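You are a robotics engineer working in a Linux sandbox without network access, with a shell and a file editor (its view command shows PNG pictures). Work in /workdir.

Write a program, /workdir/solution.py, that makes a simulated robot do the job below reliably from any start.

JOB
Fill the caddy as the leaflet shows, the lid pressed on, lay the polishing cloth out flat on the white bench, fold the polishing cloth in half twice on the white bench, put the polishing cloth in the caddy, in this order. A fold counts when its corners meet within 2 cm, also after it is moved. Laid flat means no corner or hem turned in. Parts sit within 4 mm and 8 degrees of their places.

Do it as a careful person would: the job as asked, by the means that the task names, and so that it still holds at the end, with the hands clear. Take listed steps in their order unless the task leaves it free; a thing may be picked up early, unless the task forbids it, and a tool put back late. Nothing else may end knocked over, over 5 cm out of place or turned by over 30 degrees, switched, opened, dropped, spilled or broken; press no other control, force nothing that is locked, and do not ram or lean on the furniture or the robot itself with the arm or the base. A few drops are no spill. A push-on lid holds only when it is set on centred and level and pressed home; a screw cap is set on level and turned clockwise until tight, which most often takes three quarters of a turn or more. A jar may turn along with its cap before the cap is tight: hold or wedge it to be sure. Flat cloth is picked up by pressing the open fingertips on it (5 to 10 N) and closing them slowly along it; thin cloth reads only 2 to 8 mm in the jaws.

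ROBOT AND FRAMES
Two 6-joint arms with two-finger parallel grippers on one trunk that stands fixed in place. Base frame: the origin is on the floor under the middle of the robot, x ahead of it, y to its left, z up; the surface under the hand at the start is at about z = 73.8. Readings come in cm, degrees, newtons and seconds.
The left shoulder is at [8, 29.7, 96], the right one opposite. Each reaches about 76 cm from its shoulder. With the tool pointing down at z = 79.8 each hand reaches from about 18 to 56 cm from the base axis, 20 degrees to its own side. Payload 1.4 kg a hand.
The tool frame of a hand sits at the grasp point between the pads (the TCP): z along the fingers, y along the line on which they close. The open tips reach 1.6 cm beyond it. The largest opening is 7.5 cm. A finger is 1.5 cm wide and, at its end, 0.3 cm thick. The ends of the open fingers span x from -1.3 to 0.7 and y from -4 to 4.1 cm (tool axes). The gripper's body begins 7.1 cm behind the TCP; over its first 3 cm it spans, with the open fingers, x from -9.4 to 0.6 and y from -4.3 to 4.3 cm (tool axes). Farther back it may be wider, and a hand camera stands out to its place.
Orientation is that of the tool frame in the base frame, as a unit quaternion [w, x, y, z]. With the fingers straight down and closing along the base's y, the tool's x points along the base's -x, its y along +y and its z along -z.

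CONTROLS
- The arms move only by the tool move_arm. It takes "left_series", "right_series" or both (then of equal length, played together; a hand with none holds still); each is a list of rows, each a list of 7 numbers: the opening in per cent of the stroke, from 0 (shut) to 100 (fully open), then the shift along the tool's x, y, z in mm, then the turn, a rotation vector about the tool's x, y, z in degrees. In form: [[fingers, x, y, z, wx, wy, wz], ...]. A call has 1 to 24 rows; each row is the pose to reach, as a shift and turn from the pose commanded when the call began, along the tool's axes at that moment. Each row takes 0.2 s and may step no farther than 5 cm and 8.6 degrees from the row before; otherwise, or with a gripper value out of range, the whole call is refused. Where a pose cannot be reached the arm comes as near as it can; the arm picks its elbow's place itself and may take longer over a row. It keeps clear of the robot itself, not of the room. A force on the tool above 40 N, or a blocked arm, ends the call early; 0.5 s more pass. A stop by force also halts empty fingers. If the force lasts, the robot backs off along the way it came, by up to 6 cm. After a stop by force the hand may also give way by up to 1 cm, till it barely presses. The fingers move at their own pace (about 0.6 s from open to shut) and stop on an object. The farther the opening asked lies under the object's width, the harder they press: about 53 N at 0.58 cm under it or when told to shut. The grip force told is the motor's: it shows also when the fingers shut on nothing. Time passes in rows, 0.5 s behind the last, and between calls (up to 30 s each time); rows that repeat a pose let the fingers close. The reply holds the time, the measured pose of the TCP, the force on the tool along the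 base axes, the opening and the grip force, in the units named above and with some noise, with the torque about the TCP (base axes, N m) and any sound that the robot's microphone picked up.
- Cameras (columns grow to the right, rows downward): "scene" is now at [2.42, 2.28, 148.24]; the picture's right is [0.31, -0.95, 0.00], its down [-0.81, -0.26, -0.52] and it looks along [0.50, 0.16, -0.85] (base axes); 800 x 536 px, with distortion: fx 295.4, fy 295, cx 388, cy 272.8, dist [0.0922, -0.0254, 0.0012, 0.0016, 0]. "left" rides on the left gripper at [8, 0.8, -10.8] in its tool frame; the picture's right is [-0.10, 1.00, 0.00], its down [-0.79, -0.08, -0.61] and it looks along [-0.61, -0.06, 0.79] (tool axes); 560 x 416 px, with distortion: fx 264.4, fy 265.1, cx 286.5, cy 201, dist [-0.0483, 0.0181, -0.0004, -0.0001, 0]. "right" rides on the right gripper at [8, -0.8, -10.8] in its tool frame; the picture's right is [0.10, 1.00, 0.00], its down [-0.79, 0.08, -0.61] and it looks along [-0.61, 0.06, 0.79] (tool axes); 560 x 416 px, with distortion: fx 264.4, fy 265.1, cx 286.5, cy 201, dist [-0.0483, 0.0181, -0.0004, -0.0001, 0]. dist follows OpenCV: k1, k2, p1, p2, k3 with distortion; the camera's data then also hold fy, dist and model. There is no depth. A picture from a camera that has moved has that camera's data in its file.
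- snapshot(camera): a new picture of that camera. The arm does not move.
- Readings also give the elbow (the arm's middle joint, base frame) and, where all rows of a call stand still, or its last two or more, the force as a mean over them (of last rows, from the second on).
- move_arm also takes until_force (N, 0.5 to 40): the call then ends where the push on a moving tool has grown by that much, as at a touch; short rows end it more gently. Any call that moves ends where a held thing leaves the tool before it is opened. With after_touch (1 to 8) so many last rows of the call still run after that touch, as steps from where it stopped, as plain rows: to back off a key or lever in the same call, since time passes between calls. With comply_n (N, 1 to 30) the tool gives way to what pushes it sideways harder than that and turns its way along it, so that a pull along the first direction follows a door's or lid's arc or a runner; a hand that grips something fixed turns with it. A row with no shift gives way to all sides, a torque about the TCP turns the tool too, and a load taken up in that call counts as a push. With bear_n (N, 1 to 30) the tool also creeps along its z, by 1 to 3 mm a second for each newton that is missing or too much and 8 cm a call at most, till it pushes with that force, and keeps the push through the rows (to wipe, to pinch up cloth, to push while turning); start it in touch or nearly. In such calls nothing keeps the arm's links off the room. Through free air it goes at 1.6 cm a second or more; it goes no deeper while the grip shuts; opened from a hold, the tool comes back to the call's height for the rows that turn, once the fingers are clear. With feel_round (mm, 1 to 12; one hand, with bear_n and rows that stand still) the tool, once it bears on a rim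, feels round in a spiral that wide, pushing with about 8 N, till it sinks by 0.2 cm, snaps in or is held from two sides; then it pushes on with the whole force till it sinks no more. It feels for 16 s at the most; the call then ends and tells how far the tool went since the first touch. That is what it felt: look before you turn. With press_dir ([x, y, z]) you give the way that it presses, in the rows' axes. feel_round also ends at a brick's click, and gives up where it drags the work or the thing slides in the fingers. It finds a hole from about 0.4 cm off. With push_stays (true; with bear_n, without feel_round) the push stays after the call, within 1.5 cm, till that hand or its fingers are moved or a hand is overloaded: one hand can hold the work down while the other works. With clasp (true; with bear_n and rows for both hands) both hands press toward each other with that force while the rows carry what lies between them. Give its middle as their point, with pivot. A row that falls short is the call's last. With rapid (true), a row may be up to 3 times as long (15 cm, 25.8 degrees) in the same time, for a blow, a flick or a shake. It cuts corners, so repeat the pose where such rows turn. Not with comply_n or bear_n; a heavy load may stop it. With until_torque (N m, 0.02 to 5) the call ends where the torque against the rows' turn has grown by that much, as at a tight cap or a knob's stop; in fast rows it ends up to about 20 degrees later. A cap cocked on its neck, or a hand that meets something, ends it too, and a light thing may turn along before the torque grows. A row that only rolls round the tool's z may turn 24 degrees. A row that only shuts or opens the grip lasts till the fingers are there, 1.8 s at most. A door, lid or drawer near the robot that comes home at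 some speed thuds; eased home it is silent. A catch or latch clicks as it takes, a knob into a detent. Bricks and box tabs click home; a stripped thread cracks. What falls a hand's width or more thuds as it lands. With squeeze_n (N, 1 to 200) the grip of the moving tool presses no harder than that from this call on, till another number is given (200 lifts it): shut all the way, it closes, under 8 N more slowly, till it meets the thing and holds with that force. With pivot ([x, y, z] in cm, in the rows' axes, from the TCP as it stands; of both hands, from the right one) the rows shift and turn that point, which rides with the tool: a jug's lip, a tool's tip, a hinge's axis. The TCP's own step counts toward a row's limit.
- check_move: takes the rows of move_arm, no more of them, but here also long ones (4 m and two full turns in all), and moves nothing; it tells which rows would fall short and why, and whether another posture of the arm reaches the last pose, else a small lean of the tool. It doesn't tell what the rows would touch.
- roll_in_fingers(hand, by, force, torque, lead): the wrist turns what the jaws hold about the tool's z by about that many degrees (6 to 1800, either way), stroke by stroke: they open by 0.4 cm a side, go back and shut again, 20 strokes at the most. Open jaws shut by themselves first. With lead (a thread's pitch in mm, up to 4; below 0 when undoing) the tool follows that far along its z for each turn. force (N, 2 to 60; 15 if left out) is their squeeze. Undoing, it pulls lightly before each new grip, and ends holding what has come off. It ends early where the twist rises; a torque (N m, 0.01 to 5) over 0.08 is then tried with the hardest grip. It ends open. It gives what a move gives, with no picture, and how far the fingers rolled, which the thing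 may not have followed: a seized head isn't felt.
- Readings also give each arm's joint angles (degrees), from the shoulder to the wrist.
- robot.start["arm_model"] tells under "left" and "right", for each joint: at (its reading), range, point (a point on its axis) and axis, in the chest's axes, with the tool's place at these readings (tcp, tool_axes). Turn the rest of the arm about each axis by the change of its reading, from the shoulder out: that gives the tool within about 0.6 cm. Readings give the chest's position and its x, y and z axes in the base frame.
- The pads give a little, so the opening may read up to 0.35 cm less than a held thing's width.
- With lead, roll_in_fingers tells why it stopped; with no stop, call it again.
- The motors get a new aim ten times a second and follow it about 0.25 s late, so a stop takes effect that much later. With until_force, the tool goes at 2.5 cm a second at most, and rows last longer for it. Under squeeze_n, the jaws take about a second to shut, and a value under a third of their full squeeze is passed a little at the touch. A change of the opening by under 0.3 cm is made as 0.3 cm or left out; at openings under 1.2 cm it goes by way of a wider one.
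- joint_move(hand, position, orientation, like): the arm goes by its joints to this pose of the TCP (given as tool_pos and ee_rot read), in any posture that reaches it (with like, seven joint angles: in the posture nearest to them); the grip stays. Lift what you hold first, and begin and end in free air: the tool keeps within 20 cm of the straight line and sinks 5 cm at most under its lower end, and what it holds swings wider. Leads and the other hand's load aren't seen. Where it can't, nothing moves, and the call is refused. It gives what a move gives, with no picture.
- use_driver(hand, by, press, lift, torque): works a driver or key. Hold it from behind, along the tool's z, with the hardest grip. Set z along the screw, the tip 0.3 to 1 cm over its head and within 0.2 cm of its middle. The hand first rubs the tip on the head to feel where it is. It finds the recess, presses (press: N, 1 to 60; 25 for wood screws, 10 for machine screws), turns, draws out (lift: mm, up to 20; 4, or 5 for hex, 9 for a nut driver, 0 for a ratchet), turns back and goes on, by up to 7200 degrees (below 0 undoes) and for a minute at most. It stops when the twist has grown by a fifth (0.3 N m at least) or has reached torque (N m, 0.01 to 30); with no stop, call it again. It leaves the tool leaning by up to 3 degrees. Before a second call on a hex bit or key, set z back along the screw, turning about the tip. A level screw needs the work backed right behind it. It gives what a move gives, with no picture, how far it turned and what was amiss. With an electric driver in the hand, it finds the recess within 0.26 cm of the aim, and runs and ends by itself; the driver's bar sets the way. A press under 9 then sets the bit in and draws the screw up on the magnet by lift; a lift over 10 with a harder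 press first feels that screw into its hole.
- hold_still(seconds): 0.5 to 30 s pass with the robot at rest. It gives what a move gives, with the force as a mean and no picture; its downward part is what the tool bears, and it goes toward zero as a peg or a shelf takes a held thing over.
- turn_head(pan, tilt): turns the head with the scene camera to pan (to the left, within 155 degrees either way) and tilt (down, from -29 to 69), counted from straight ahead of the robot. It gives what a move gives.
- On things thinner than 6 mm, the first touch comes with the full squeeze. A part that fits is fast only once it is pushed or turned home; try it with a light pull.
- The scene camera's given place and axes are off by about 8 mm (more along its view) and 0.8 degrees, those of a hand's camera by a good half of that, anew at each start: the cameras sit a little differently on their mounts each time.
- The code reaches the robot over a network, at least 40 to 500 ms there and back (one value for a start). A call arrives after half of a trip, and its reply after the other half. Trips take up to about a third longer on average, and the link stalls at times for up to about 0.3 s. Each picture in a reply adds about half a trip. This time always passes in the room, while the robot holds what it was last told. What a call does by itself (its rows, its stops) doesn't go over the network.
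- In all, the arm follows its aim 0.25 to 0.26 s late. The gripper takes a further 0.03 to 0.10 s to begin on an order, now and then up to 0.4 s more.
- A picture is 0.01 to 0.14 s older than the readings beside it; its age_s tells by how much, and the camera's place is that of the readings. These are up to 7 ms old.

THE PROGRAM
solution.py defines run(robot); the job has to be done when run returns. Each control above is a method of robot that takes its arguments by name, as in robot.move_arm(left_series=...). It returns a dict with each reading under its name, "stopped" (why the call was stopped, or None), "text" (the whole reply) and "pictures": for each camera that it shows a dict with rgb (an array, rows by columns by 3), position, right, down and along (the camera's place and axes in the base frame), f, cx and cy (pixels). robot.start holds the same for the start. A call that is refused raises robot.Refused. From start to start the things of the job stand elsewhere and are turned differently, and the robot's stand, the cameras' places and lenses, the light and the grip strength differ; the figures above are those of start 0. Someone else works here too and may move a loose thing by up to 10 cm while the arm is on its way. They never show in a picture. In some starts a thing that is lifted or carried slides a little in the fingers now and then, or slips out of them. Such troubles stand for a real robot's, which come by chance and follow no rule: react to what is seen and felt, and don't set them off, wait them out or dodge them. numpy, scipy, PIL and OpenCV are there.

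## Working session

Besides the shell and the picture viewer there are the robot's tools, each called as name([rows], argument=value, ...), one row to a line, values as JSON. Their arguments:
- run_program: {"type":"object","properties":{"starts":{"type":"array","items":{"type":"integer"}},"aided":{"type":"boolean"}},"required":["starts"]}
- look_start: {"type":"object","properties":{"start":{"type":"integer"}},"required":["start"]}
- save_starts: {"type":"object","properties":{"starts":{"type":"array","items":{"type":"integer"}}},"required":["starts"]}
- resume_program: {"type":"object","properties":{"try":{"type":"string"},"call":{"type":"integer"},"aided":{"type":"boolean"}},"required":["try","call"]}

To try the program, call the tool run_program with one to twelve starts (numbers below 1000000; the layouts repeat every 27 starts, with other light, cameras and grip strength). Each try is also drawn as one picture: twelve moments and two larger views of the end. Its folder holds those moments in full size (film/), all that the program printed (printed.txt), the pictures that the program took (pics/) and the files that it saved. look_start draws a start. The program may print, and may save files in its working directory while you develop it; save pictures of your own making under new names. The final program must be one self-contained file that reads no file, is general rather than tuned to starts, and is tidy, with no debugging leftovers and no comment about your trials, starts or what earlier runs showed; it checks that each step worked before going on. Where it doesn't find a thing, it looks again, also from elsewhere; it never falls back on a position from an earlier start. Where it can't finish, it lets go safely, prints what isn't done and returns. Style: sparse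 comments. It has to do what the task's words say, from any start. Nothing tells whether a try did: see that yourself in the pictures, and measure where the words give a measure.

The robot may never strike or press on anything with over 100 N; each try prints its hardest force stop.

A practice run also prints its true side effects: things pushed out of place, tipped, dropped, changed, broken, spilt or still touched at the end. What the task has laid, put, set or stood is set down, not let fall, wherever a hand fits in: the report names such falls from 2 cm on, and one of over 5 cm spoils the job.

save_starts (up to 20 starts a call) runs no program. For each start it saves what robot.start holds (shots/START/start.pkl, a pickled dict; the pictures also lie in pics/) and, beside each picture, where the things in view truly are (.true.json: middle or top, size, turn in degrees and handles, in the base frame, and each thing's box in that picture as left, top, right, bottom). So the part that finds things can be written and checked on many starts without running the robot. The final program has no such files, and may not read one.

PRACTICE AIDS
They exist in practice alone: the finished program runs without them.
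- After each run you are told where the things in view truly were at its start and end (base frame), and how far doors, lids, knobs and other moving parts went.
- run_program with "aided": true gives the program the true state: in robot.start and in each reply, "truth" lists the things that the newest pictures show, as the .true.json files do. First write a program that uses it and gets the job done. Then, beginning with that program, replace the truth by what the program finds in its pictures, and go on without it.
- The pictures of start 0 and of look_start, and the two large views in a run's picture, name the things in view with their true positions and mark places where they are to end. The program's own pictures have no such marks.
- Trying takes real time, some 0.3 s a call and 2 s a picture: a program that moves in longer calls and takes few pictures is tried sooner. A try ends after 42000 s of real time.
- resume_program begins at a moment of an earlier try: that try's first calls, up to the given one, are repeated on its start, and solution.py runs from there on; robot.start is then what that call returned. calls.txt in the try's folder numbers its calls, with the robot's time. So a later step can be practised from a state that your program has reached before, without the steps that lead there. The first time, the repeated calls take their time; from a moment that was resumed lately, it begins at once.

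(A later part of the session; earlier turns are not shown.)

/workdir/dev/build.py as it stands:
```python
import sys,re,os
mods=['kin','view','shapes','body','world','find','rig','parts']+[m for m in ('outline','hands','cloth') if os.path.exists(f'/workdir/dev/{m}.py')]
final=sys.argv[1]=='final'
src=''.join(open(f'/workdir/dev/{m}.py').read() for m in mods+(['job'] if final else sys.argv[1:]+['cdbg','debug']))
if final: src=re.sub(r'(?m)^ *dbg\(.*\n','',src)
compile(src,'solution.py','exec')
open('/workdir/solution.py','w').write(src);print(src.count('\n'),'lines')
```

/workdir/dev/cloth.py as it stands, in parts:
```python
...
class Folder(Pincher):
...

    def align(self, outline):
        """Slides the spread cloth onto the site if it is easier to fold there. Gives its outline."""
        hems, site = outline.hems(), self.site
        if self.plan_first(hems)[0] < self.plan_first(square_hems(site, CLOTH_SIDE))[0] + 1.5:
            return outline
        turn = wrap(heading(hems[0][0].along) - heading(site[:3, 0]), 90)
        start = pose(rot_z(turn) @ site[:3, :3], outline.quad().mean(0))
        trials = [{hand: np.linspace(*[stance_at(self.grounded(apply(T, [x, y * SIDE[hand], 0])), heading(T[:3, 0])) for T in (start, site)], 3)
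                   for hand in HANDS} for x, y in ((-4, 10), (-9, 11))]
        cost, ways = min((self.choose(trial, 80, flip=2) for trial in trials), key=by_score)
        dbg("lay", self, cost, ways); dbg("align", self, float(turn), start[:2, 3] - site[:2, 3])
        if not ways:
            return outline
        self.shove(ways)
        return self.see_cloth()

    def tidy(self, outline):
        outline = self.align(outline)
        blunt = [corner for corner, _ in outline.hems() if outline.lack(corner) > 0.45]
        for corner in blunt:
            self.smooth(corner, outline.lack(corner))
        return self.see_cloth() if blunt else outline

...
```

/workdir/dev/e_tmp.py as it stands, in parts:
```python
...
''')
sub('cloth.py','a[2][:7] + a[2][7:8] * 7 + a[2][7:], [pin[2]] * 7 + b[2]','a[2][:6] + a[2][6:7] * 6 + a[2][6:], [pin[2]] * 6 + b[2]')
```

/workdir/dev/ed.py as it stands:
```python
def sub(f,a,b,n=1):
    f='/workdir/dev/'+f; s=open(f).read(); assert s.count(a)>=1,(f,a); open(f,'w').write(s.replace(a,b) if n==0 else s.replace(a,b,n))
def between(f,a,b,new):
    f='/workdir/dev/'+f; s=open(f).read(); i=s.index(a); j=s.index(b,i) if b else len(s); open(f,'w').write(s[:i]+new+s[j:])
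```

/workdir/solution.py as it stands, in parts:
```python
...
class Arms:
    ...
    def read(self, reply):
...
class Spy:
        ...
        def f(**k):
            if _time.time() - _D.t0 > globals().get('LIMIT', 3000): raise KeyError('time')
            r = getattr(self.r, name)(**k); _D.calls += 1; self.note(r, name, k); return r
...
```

run_program(starts=[171,173,174,175,177,178,181,182,183,184,186,187], aided=true)

```text
start 171: the program ran to its end; ended at 42 s after 25 calls; force stops 0; side effects: wk tin is still touched; picture: runs/126_start171/film.png
truly, at the start (base frame, cm): caddy middle [50.2, -45.2, 75.9], turned -102.0 degrees; beeswax tin middle [47.3, -7.4, 76.6], turned 157.0 degrees; round wax brush middle [47.3, -15.4, 79.9], turned -65.0 degrees; small oil flask middle [56.3, -12.9, 78.5], turned -119.0 degrees; cork block middle [34.8, -8.0, 76.8], turned -176.0 degrees; tin lid middle [68.1, -8.0, 74.9], turned -56.0 degrees; polishing cloth middle [46.3, 16.8, 76.4], its own corners [[48.3, 12.4, 74.5], [53.8, 18.0, 75.3], [46.2, 22.1, 76.0], [32.5, 16.7, 74.5]], 24% lying open; white bench top [63.6, -11.7, 74.4], turned -99.0 degrees; caddy top [46.2, -44.3, 75.0], turned -102.0 degrees; brush stand middle [54.8, -23.5, 75.6], turned -99.0 degrees
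truly, at the end (base frame, cm): caddy middle [50.2, -45.2, 75.9], turned -102.0 degrees; beeswax tin middle [62.2, -40.3, 82.6], turned 87.0 degrees; round wax brush middle [47.3, -15.4, 79.9], turned -65.0 degrees; small oil flask middle [56.3, -12.9, 78.5], turned -119.0 degrees; cork block middle [34.8, -8.0, 76.8], turned -176.0 degrees; tin lid middle [68.1, -8.0, 74.9], turned -56.0 degrees; polishing cloth middle [46.3, 16.8, 76.4], its own corners [[48.3, 12.4, 74.5], [53.8, 18.0, 75.3], [46.2, 22.1, 76.0], [32.5, 16.7, 74.5]], 24% lying open; white bench top [63.6, -11.7, 74.4], turned -99.0 degrees; caddy top [46.2, -44.3, 75.0], turned -102.0 degrees; brush stand middle [54.8, -23.5, 75.6], turned -99.0 degrees; leaflet middle [85.6, -13.3, 87.6], turned -102.0 degrees
TypeError: Folder.align() takes 2 positional arguments but 5 were given
 real 62s

start 173: the program ran to its end; ended at 48 s after 28 calls; force stops 0; side effects: wk tin is still touched; picture: runs/126_start173/film.png
truly, at the start (base frame, cm): caddy middle [40.9, -38.5, 75.8], turned -95.0 degrees; beeswax tin middle [56.3, -0.8, 76.5], turned -13.0 degrees; round wax brush middle [55.5, -12.2, 79.8], turned -153.0 degrees; small oil flask middle [45.5, -15.3, 78.4], turned 97.0 degrees; cork block middle [29.2, -5.1, 76.7], turned -17.0 degrees; tin lid middle [38.6, -8.2, 74.8], turned 20.0 degrees; polishing cloth middle [49.4, 21.3, 76.6], its own corners [[52.6, 16.6, 74.3], [58.5, 20.8, 76.5], [50.3, 25.4, 80.9], [38.0, 20.9, 74.4]], 20% lying open; white bench top [59.8, -10.3, 74.3], turned -102.0 degrees; caddy top [36.9, -38.2, 74.8], turned -95.0 degrees; brush stand middle [50.3, -21.6, 75.5], turned -102.0 degrees
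truly, at the end (base frame, cm): caddy middle [40.9, -38.5, 75.8], turned -95.0 degrees; beeswax tin middle [52.1, -31.8, 81.8], turned -47.0 degrees; round wax brush middle [55.5, -12.2, 79.8], turned -153.0 degrees; small oil flask middle [45.5, -15.3, 78.4], turned 97.0 degrees; cork block middle [29.2, -5.1, 76.7], turned -17.0 degrees; tin lid middle [38.6, -8.2, 74.8], turned 20.0 degrees; polishing cloth middle [49.4, 21.3, 76.6], its own corners [[52.6, 16.6, 74.3], [58.5, 20.8, 76.5], [50.3, 25.4, 80.9], [38.0, 20.9, 74.4]], 20% lying open; white bench top [59.8, -10.3, 74.3], turned -102.0 degrees; caddy top [36.9, -38.2, 74.8], turned -95.0 degrees; brush stand middle [50.3, -21.6, 75.5], turned -102.0 degrees; leaflet middle [76.4, -16.2, 87.5], turned -101.0 degrees
TypeError: Folder.align() takes 2 positional arguments but 5 were given
 real 66s

start 174: the program ran to its end; ended at 75 s after 42 calls; force stops 0; side effects: wk tin is still touched; picture: runs/126_start174/film.png
truly, at the start (base frame, cm): caddy middle [54.9, -23.7, 74.9], turned -92.0 degrees; beeswax tin middle [47.8, -2.1, 75.6], turned 151.0 degrees; round wax brush middle [65.9, 7.0, 78.9], turned -70.0 degrees; small oil flask middle [36.9, 10.6, 77.5], turned -22.0 degrees; cork block middle [43.4, 9.9, 75.8], turned -169.0 degrees; tin lid middle [62.6, 24.2, 73.9], turned 97.0 degrees; polishing cloth middle [47.9, 31.0, 75.2], its own corners [[51.7, 28.7, 73.5], [55.8, 34.8, 75.3], [45.5, 33.2, 78.7], [35.4, 24.7, 73.5]], 26% lying open; white bench top [65.2, 10.0, 73.4], turned -83.0 degrees; caddy top [50.9, -23.6, 74.0], turned -92.0 degrees; brush stand middle [60.0, -3.8, 74.6], turned -83.0 degrees
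truly, at the end (base frame, cm): caddy middle [54.9, -23.7, 74.9], turned -92.0 degrees; beeswax tin middle [65.4, -17.2, 80.4], turned 129.0 degrees; round wax brush middle [65.9, 7.0, 78.9], turned -70.0 degrees; small oil flask middle [36.9, 10.6, 77.5], turned -22.0 degrees; cork block middle [43.4, 9.9, 75.8], turned -169.0 degrees; tin lid middle [62.6, 24.2, 73.9], turned 97.0 degrees; polishing cloth middle [47.9, 31.0, 75.2], its own corners [[51.7, 28.7, 73.5], [55.8, 34.8, 75.3], [45.5, 33.2, 78.7], [35.4, 24.7, 73.5]], 26% lying open; white bench top [65.2, 10.0, 73.4], turned -83.0 degrees; caddy top [50.9, -23.6, 74.0], turned -92.0 degrees; brush stand middle [60.9, -3.7, 74.6], turned -84.0 degrees; leaflet middle [84.5, 2.5, 86.6], turned -78.0 degrees
TypeError: Folder.align() takes 2 positional arguments but 5 were given
27:the tin has slipped real 97s

start 175: the program ran to its end; ended at 57 s after 28 calls; force stops 0; side effects: wk tin is still touched; picture: runs/126_start175/film.png
truly, at the start (base frame, cm): caddy middle [46.6, -20.2, 74.6], turned -76.0 degrees; beeswax tin middle [49.7, 26.5, 75.3], turned -121.0 degrees; round wax brush middle [31.2, -4.3, 78.6], turned 30.0 degrees; small oil flask middle [47.0, 7.0, 77.3], turned -4.0 degrees; cork block middle [35.0, 3.6, 75.5], turned 107.0 degrees; tin lid middle [38.8, 22.8, 73.7], turned -49.0 degrees; polishing cloth middle [34.1, 40.9, 75.1], its own corners [[38.1, 38.1, 73.2], [41.9, 45.0, 75.2], [31.1, 41.5, 78.5], [23.0, 36.2, 73.2]], 21% lying open; white bench top [56.2, 13.3, 73.1], turned -80.0 degrees; caddy top [42.7, -21.1, 73.7], turned -76.0 degrees; brush stand middle [51.7, -0.7, 74.3], turned -80.0 degrees
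truly, at the end (base frame, cm): caddy middle [46.6, -20.2, 74.6], turned -76.0 degrees; beeswax tin middle [55.3, -10.5, 80.5], turned -157.0 degrees; round wax brush middle [31.2, -4.3, 78.6], turned 30.0 degrees; small oil flask middle [47.0, 7.0, 77.3], turned -4.0 degrees; cork block middle [35.0, 3.6, 75.5], turned 107.0 degrees; tin lid middle [38.8, 22.8, 73.7], turned -49.0 degrees; polishing cloth middle [34.1, 40.9, 75.1], its own corners [[38.1, 38.1, 73.2], [41.9, 45.0, 75.2], [31.1, 41.5, 78.5], [23.0, 36.2, 73.2]], 21% lying open; white bench top [56.2, 13.3, 73.1], turned -80.0 degrees; caddy top [42.7, -21.1, 73.7], turned -76.0 degrees; brush stand middle [51.7, -0.7, 74.3], turned -80.0 degrees; leaflet middle [76.3, 0.1, 86.4], turned -68.0 degrees
TypeError: Folder.align() takes 2 positional arguments but 5 were given
 real 76s

start 177: the program ran to its end; ended at 51 s after 29 calls; force stops 0; side effects: wk tin is still touched; picture: runs/126_start177/film.png
truly, at the start (base frame, cm): caddy middle [42.0, -32.1, 75.0], turned -91.0 degrees; beeswax tin middle [47.7, 8.4, 75.7], turned -109.0 degrees; round wax brush middle [41.1, -14.2, 79.0], turned 171.0 degrees; small oil flask middle [57.3, 1.2, 77.6], turned -19.0 degrees; cork block middle [32.7, -3.9, 75.9], turned -162.0 degrees; tin lid middle [52.4, -6.5, 74.0], turned 87.0 degrees; polishing cloth middle [43.3, 31.1, 75.7], its own corners [[43.6, 26.4, 73.6], [51.1, 28.6, 74.5], [40.0, 34.3, 77.9], [31.0, 33.4, 73.6]], 20% lying open; white bench top [58.6, -1.3, 73.5], turned -89.0 degrees; caddy top [38.0, -32.0, 74.1], turned -91.0 degrees; brush stand middle [51.9, -14.5, 74.7], turned -89.0 degrees
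truly, at the end (base frame, cm): caddy middle [42.0, -32.1, 75.0], turned -91.0 degrees; beeswax tin middle [52.7, -25.5, 81.2], turned -140.0 degrees; round wax brush middle [41.1, -14.2, 79.0], turned 171.0 degrees; small oil flask middle [57.3, 1.2, 77.6], turned -19.0 degrees; cork block middle [32.7, -3.9, 75.9], turned -162.0 degrees; tin lid middle [52.4, -6.5, 74.0], turned 87.0 degrees; polishing cloth middle [43.3, 31.1, 75.7], its own corners [[43.6, 26.4, 73.6], [51.1, 28.6, 74.5], [40.0, 34.3, 77.9], [31.0, 33.4, 73.6]], 20% lying open; white bench top [58.6, -1.3, 73.5], turned -89.0 degrees; caddy top [38.0, -32.0, 74.1], turned -91.0 degrees; brush stand middle [51.9, -14.5, 74.7], turned -89.0 degrees; leaflet middle [78.7, 4.7, 86.7], turned -87.0 degrees
TypeError: Folder.align() takes 2 positional arguments but 5 were given
 real 69s

start 178: the program ran to its end; ended at 47 s after 29 calls; force stops 0; side effects: wk tin is still touched; picture: runs/126_start178/film.png
truly, at the start (base frame, cm): caddy middle [54.6, -19.7, 75.8], turned 94.0 degrees; beeswax tin middle [45.6, 10.5, 76.5], turned 48.0 degrees; round wax brush middle [62.1, 10.4, 79.8], turned 76.0 degrees; small oil flask middle [38.2, 17.0, 78.4], turned -49.0 degrees; cork block middle [54.8, 17.4, 76.7], turned 5.0 degrees; tin lid middle [36.6, 6.4, 74.8], turned 66.0 degrees; polishing cloth middle [34.1, 41.0, 76.8], its own corners [[36.5, 37.6, 74.4], [43.2, 41.5, 76.1], [31.9, 45.0, 78.7], [22.1, 39.5, 74.4]], 18% lying open; white bench top [57.1, 13.8, 74.3], turned -76.0 degrees; caddy top [58.6, -19.4, 74.9], turned 94.0 degrees; brush stand middle [53.6, -0.5, 75.5], turned -76.0 degrees; leaflet middle [74.6, 19.9, 87.5], turned -76.0 degrees
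truly, at the end (base frame, cm): caddy middle [54.6, -19.7, 75.8], turned 94.0 degrees; beeswax tin middle [44.7, -27.0, 81.8], turned 12.0 degrees; round wax brush middle [62.1, 10.4, 79.8], turned 76.0 degrees; small oil flask middle [38.2, 17.0, 78.4], turned -49.0 degrees; cork block middle [54.8, 17.4, 76.7], turned 5.0 degrees; tin lid middle [36.6, 6.4, 74.8], turned 66.0 degrees; polishing cloth middle [34.1, 41.0, 76.8], its own corners [[36.5, 37.6, 74.4], [43.2, 41.5, 76.1], [31.9, 45.0, 78.7], [22.1, 39.5, 74.4]], 18% lying open; white bench top [57.1, 13.8, 74.3], turned -76.0 degrees; caddy top [58.6, -19.4, 74.9], turned 94.0 degrees; brush stand middle [53.6, -0.5, 75.5], turned -76.0 degrees; sawdust sack middle [51.1, -66.7, 83.4]
TypeError: Folder.align() takes 2 positional arguments but 5 were given
 real 68s

start 181: the program ran to its end; ended at 44 s after 26 calls; force stops 0; side effects: wk tin is still touched; picture: runs/126_start181/film.png
truly, at the start (base frame, cm): caddy middle [44.8, -38.7, 74.6], turned -86.0 degrees; beeswax tin middle [57.2, -14.7, 75.3], turned 81.0 degrees; round wax brush middle [58.4, -0.9, 78.6], turned -18.0 degrees; small oil flask middle [34.5, 8.4, 77.3], turned -97.0 degrees; cork block middle [37.7, -6.4, 75.5], turned -164.0 degrees; tin lid middle [46.6, -6.4, 73.7], turned 155.0 degrees; polishing cloth middle [42.0, 18.4, 75.6], its own corners [[45.0, 15.0, 73.2], [53.0, 18.5, 73.7], [42.2, 22.4, 76.3], [28.8, 17.0, 73.2]], 21% lying open; white bench top [56.6, -7.5, 73.1], turned -96.0 degrees; caddy top [40.8, -39.0, 73.7], turned -86.0 degrees; brush stand middle [48.4, -19.7, 74.3], turned -96.0 degrees
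truly, at the end (base frame, cm): caddy middle [44.8, -38.7, 74.6], turned -86.0 degrees; beeswax tin middle [54.7, -30.6, 80.4], turned 55.0 degrees; round wax brush middle [58.4, -0.9, 78.6], turned -18.0 degrees; small oil flask middle [34.5, 8.4, 77.3], turned -97.0 degrees; cork block middle [37.7, -6.4, 75.5], turned -164.0 degrees; tin lid middle [46.6, -6.4, 73.7], turned 155.0 degrees; polishing cloth middle [42.0, 18.4, 75.6], its own corners [[45.0, 15.0, 73.2], [53.0, 18.5, 73.7], [42.2, 22.4, 76.3], [28.8, 17.0, 73.2]], 21% lying open; white bench top [56.6, -7.5, 73.1], turned -96.0 degrees; caddy top [40.8, -39.0, 73.7], turned -86.0 degrees; brush stand middle [48.4, -19.7, 74.3], turned -96.0 degrees; leaflet middle [75.6, -18.5, 86.4], turned -98.0 degrees
TypeError: Folder.align() takes 2 positional arguments but 5 were given
 real 70s

start 182: the program ran to its end; ended at 55 s after 27 calls; force stops 0; side effects: wk tin is still touched; picture: runs/126_start182/film.png
truly, at the start (base frame, cm): caddy middle [54.7, -29.8, 75.8], turned -99.0 degrees; beeswax tin middle [55.5, 11.2, 76.5], turned 168.0 degrees; round wax brush middle [65.0, -6.9, 79.8], turned -145.0 degrees; small oil flask middle [67.5, 3.7, 78.4], turned -41.0 degrees; cork block middle [44.9, -8.5, 76.7], turned 156.0 degrees; tin lid middle [49.4, 1.6, 74.8], turned 81.0 degrees; polishing cloth middle [46.5, 22.4, 76.4], its own corners [[51.8, 20.7, 74.3], [56.8, 24.5, 77.0], [46.6, 27.8, 77.2], [34.5, 20.6, 74.3]], 21% lying open; white bench top [63.6, 0.8, 74.3], turned -89.0 degrees; caddy top [50.8, -29.2, 74.8], turned -99.0 degrees; brush stand middle [56.9, -12.3, 75.5], turned -89.0 degrees
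truly, at the end (base frame, cm): caddy middle [54.7, -29.8, 75.8], turned -99.0 degrees; beeswax tin middle [66.0, -24.3, 81.9], turned 130.0 degrees; round wax brush middle [65.0, -6.9, 79.8], turned -145.0 degrees; small oil flask middle [67.5, 3.7, 78.4], turned -41.0 degrees; cork block middle [44.9, -8.5, 76.7], turned 156.0 degrees; tin lid middle [49.4, 1.6, 74.8], turned 81.0 degrees; polishing cloth middle [46.5, 22.4, 76.4], its own corners [[51.8, 20.7, 74.3], [56.8, 24.5, 77.0], [46.6, 27.8, 77.2], [34.5, 20.6, 74.3]], 21% lying open; white bench top [63.6, 0.8, 74.3], turned -89.0 degrees; caddy top [50.8, -29.2, 74.8], turned -99.0 degrees; brush stand middle [56.9, -12.3, 75.5], turned -89.0 degrees; leaflet middle [83.8, 2.8, 87.5], turned -93.0 degrees
TypeError: Folder.align() takes 2 positional arguments but 5 were given
 real 68s

start 183: the program ran to its end; ended at 50 s after 26 calls; force stops 0; side effects: wk tin is still touched; picture: runs/126_start183/film.png
truly, at the start (base frame, cm): caddy middle [48.9, -29.8, 75.4], turned 85.0 degrees; beeswax tin middle [57.4, 13.4, 76.1], turned -168.0 degrees; round wax brush middle [56.5, -3.1, 79.4], turned -52.0 degrees; small oil flask middle [39.2, 1.6, 78.0], turned 110.0 degrees; cork block middle [48.6, -1.1, 76.3], turned -41.0 degrees; tin lid middle [36.3, 15.2, 74.4], turned 3.0 degrees; polishing cloth middle [41.7, 32.4, 76.2], its own corners [[44.0, 28.5, 74.0], [51.4, 32.6, 75.7], [41.0, 37.0, 75.3], [31.4, 27.8, 74.0]], 19% lying open; white bench top [59.1, 3.0, 73.9], turned -87.0 degrees; caddy top [52.8, -30.2, 74.5], turned 85.0 degrees; brush stand middle [52.9, -10.3, 75.1], turned -87.0 degrees
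truly, at the end (base frame, cm): caddy middle [48.9, -29.8, 75.4], turned 85.0 degrees; beeswax tin middle [37.6, -35.7, 80.4], turned 147.0 degrees; round wax brush middle [56.5, -3.1, 79.4], turned -52.0 degrees; small oil flask middle [39.2, 1.6, 78.0], turned 110.0 degrees; cork block middle [48.6, -1.1, 76.3], turned -41.0 degrees; tin lid middle [36.3, 15.2, 74.4], turned 3.0 degrees; polishing cloth middle [41.7, 32.4, 76.2], its own corners [[44.0, 28.5, 74.0], [51.4, 32.6, 75.7], [41.0, 37.0, 75.3], [31.4, 27.8, 74.0]], 19% lying open; white bench top [59.1, 3.0, 73.9], turned -87.0 degrees; caddy top [52.8, -30.2, 74.5], turned 85.0 degrees; brush stand middle [52.9, -10.3, 75.1], turned -87.0 degrees; sawdust sack middle [37.4, -74.7, 83.0]
TypeError: Folder.align() takes 2 positional arguments but 5 were given
 real 70s

start 184: the program ran to its end; ended at 40 s after 27 calls; force stops 0; side effects: wk tin is still touched; picture: runs/126_start184/film.png
truly, at the start (base frame, cm): caddy middle [37.8, -38.7, 74.8], turned -92.0 degrees; beeswax tin middle [59.3, -17.8, 75.5], turned -5.0 degrees; round wax brush middle [40.4, -19.7, 78.8], turned 166.0 degrees; small oil flask middle [34.5, -13.6, 77.4], turned -110.0 degrees; cork block middle [64.3, 2.1, 75.7], turned 156.0 degrees; tin lid middle [40.7, 4.2, 73.8], turned -155.0 degrees; polishing cloth middle [47.4, 19.4, 75.9], its own corners [[50.7, 15.6, 73.3], [56.8, 23.1, 76.2], [46.9, 23.5, 75.7], [34.1, 18.7, 73.3]], 22% lying open; white bench top [58.3, -10.1, 73.3], turned -98.0 degrees; caddy top [33.8, -38.5, 73.8], turned -92.0 degrees; brush stand middle [49.7, -22.1, 74.5], turned -98.0 degrees
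truly, at the end (base frame, cm): caddy middle [37.8, -38.7, 74.8], turned -92.0 degrees; beeswax tin middle [48.6, -31.4, 81.0], turned -27.0 degrees; round wax brush middle [40.4, -19.7, 78.8], turned 166.0 degrees; small oil flask middle [34.5, -13.6, 77.4], turned -110.0 degrees; cork block middle [64.3, 2.1, 75.7], turned 156.0 degrees; tin lid middle [40.7, 4.2, 73.8], turned -155.0 degrees; polishing cloth middle [47.4, 19.4, 75.9], its own corners [[50.7, 15.6, 73.3], [56.8, 23.1, 76.2], [46.9, 23.5, 75.7], [34.1, 18.7, 73.3]], 22% lying open; white bench top [58.3, -10.1, 73.3], turned -98.0 degrees; caddy top [33.8, -38.5, 73.8], turned -92.0 degrees; brush stand middle [49.7, -22.1, 74.5], turned -98.0 degrees; leaflet middle [77.9, -15.1, 86.5], turned -100.0 degrees
TypeError: Folder.align() takes 2 positional arguments but 5 were given
 real 64s

start 186: the program ran to its end; ended at 53 s after 29 calls; force stops 0; side effects: wk tin is still touched; picture: runs/126_start186/film.png
truly, at the start (base frame, cm): caddy middle [55.7, -30.8, 75.3], turned -94.0 degrees; beeswax tin middle [62.5, 6.9, 76.0], turned -14.0 degrees; round wax brush middle [51.8, 1.2, 79.3], turned 156.0 degrees; small oil flask middle [45.8, 6.7, 77.9], turned -110.0 degrees; cork block middle [42.5, -6.4, 76.2], turned -166.0 degrees; tin lid middle [60.6, -3.2, 74.3], turned 165.0 degrees; polishing cloth middle [38.9, 26.7, 75.8], its own corners [[41.6, 23.4, 73.9], [46.4, 29.5, 76.1], [38.6, 29.1, 80.4], [26.7, 23.9, 73.9]], 22% lying open; white bench top [62.0, 0.2, 73.8], turned -88.0 degrees; caddy top [51.7, -30.5, 74.4], turned -94.0 degrees; sawdust sack middle [39.3, -77.2, 82.9]; black bag middle [18.9, -81.0, 80.2]; brush stand middle [55.6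, -13.1, 75.0], turned -88.0 degrees
truly, at the end (base frame, cm): caddy middle [55.7, -30.8, 75.3], turned -94.0 degrees; beeswax tin middle [66.8, -23.2, 80.8], turned -57.0 degrees; round wax brush middle [51.8, 1.2, 79.3], turned 156.0 degrees; small oil flask middle [45.8, 6.7, 77.9], turned -110.0 degrees; cork block middle [42.5, -6.4, 76.2], turned -166.0 degrees; tin lid middle [60.6, -3.2, 74.3], turned 165.0 degrees; polishing cloth middle [38.9, 26.7, 75.8], its own corners [[41.6, 23.4, 73.9], [46.4, 29.5, 76.1], [38.6, 29.1, 80.4], [26.7, 23.9, 73.9]], 22% lying open; white bench top [62.0, 0.2, 73.8], turned -88.0 degrees; caddy top [51.7, -30.5, 74.4], turned -94.0 degrees; brush stand middle [55.6, -13.1, 75.0], turned -88.0 degrees; leaflet middle [83.9, -2.0, 87.0], turned -91.0 degrees
TypeError: Folder.align() takes 2 positional arguments but 5 were given
 real 67s

start 187: the program ran to its end; ended at 41 s after 27 calls; force stops 0; side effects: wk tin is still touched; picture: runs/126_start187/film.png
truly, at the start (base frame, cm): caddy middle [55.5, -10.3, 75.0], turned -68.0 degrees; beeswax tin middle [47.1, 21.1, 75.7], turned -92.0 degrees; round wax brush middle [49.2, 6.9, 79.0], turned -82.0 degrees; small oil flask middle [53.1, 31.2, 77.6], turned 85.0 degrees; cork block middle [57.8, 18.7, 75.9], turned -178.0 degrees; tin lid middle [38.9, 32.1, 74.0], turned -63.0 degrees; polishing cloth middle [33.8, 46.8, 75.3], its own corners [[37.6, 44.6, 73.5], [41.2, 51.4, 74.9], [32.2, 49.4, 79.1], [23.4, 39.8, 73.5]], 25% lying open; white bench top [60.8, 22.2, 73.5], turned -76.0 degrees; caddy top [51.8, -11.8, 74.0], turned -68.0 degrees; brush stand middle [57.2, 8.0, 74.7], turned -76.0 degrees
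truly, at the end (base frame, cm): caddy middle [55.5, -10.3, 75.0], turned -68.0 degrees; beeswax tin middle [62.7, 0.3, 80.5], turned -111.0 degrees; round wax brush middle [49.2, 6.9, 79.0], turned -82.0 degrees; small oil flask middle [53.1, 31.2, 77.6], turned 85.0 degrees; cork block middle [57.8, 18.7, 75.9], turned -178.0 degrees; tin lid middle [38.9, 32.1, 74.0], turned -63.0 degrees; polishing cloth middle [33.8, 46.8, 75.3], its own corners [[37.6, 44.6, 73.5], [41.2, 51.4, 74.9], [32.2, 49.4, 79.1], [23.4, 39.8, 73.5]], 25% lying open; caddy top [51.8, -11.8, 74.0], turned -68.0 degrees; brush stand middle [57.2, 8.0, 74.7], turned -76.0 degrees; leaflet middle [78.7, 20.9, 86.7], turned -76.0 degrees
TypeError: Folder.align() takes 2 positional arguments but 5 were given
 real 63s
```

```bash
cd /workdir/dev && python - <<'E'
from ed import *
sub('cloth.py',"def align(self, outline):","def slide_to_site(self, outline):")
sub('cloth.py',"outline = self.align(outline)","outline = self.slide_to_site(outline)")
sub('build.py',"compile(src,'solution.py','exec')","""compile(src,'solution.py','exec')
import ast,collections
tree=ast.parse(''.join(open(f'/workdir/dev/{m}.py').read() for m in mods));cls={c.name:c for c in tree.body if isinstance(c,ast.ClassDef)};names=[];attrs=set();c=cls['Folder']
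while c:
    names+=[f.name for f in c.body if isinstance(f,ast.FunctionDef)];attrs|={a.attr for a in ast.walk(c) if isinstance(a,ast.Attribute) and isinstance(a.ctx,ast.Store) and getattr(a.value,'id','')=='self'};c=c.bases and cls[c.bases[0].id]
top=[n.name for n in tree.body if isinstance(n,(ast.FunctionDef,ast.ClassDef))]+[t.id for n in tree.body if isinstance(n,ast.Assign) for t in n.targets if isinstance(t,ast.Name)]
dup=[n for L in (names+list(attrs),top) for n,k in collections.Counter(L).items() if k>1]
assert not dup,dup""")
E
python build.py job opt; cat /tmp/a.txt /tmp/b.txt
```

```text
0 17.9 [44 26] -1 10s  F1 5.0 l t12 r t24 pin t36 tow 12 |F2 0.2 l t12 a10 at [34 41] in -91 pin t46 |inf shove 3.1 l -53 [-4 -4] |stow 2.2 r t24 a0 at [35  5] in 125 pin t46 16s
1 5.7 [47 19] -5 3s  F1 1.1 l t12 r t24 pin t36 tow 16 |F2 0.0 l t12 a10 at [34 35] in -95 pin t24 |inf shove 3.2 l -86 [ 4 -8] |stow 1.6 r t0 a0 at [36 -1] in 88 pin t46 14s
3 4.6 [49 12] -16 23s  F1 1.6 l t12 r t24 pin t36 tow 16 |F2 0.4 l t12 a10 at [39 30] in -106 pin t24 |inf shove 2.6 l -71 [0 0] |stow 1.8 r t12 a0 at [32  0] in 92 pin t46 36s
4 4.7 [49 13] -15 32s  F1 1.4 l t12 r t24 pin t36 tow 16 |F2 0.2 l t12 a10 at [39 31] in -105 pin t24 |inf shove 1.3 l -72 [0 0] |stow 0.5 r t12 a0 at [33  0] in 92 pin t46 38s
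5 6.0 [48 13] -7 24s  F1 3.1 l t12 r t24 pin t36 tow 16 |F2 2.0 l t12 a10 at [35 29] in -97 pin t24 |inf shove 2.4 l -80 [0 0] |stow 1.5 r t12 a0 at [32  0] in 92 pin t46 36s
6 6.9 [50  5] -22 68s  F1 2.9 l t12 r t24 pin t36 tow 16 |F2 1.8 l t24 a10 at [42 24] in -111 pin t24 |stow 2.9 r t24 a0 at [44 -8] in 158 pin t46 70s
7 5.6 [46 19] -2 4s  F1 2.8 l t12 r t24 pin t36 tow 16 |F2 1.8 l t12 a10 at [32 34] in -91 pin t24 |inf shove 1.6 l -81 [0 0] |stow 0.6 r t0 a0 at [32  3] in 96 pin t46 11s
8 5.4 [48 11] -18 91s  F1 1.2 l t12 r t24 pin t36 tow 16 |F2 0.0 l t12 a10 at [39 29] in -108 pin t24 |inf shove 2.3 l -69 [0 0] |stow 1.5 r t0 a0 at [32 -1] in 92 pin t46 107s
14 4.7 [48 12] -14 12s  F1 1.9 l t12 r t24 pin t36 tow 16 |F2 0.8 l t12 a10 at [38 30] in -104 pin t24 |inf shove 1.4 l -76 [4 0] |stow 0.3 r t12 a0 at [36  0] in 89 pin t46 19s
15 5.3 [47 13] -9 24s  F1 2.4 l t12 r t24 pin t36 tow 16 |F2 1.3 l t12 a10 at [35 30] in -99 pin t24 |inf shove 1.9 l -52 [0 0] |stow 0.8 r t12 a0 at [35 -2] in 118 pin t46 33s
16 10.3 [46 20] 4 13s  F1 4.4 l t12 r t24 pin t36 tow 12 |F2 1.9 l t24 a10 at [34 34] in -86 pin t35 |inf shove 3.0 l -89 [-4 -4] |stow 1.6 r t0 a0 at [32  0] in 94 pin t46 23s
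19 7.2 [49  8] -16 56s  F1 2.9 l t12 r t24 pin t36 tow 16 |F2 1.8 l t24 a10 at [39 26] in -106 pin t24 |inf shove 1.1 l -74 [0 0] |stow 0.3 r t12 a0 at [32 -4] in 89 pin t46 62s
20 4.8 [48 15] -9 10s  F1 1.7 l t12 r t24 pin t36 tow 16 |F2 0.6 l t12 a10 at [36 32] in -99 pin t24 |inf shove 1.6 l -76 [0 0] |stow 0.3 r t12 a0 at [33  1] in 94 pin t46 18s
21 5.0 [47 15] -7 17s  F1 2.9 l t12 r t24 pin t36 tow 12 |F2 1.8 l t24 a10 at [38 31] in -97 pin t24 |inf shove 2.7 l -78 [-4  0] |stow 1.5 r t0 a0 at [32  0] in 94 pin t46 32s
22 6.5 [49  6] -18 118s  F1 3.3 l t12 r t24 pin t36 tow 16 |F2 2.2 l t24 a10 at [40 24] in -108 pin t24 |stow 3.6 r t24 a0 at [44 -7] in 162 pin t46 120sTraceback (most recent call last):
  File "/workdir/dev/build.py", line 13, in <module>
    assert not dup,dup
           ^^^^^^^
AssertionError: ['__init__']
```

```bash
cd /workdir/dev && sed -i "s/if k>1\]/if k>1 and n!='__init__']/" build.py && python build.py job opt
```

```text
3107 lines
```

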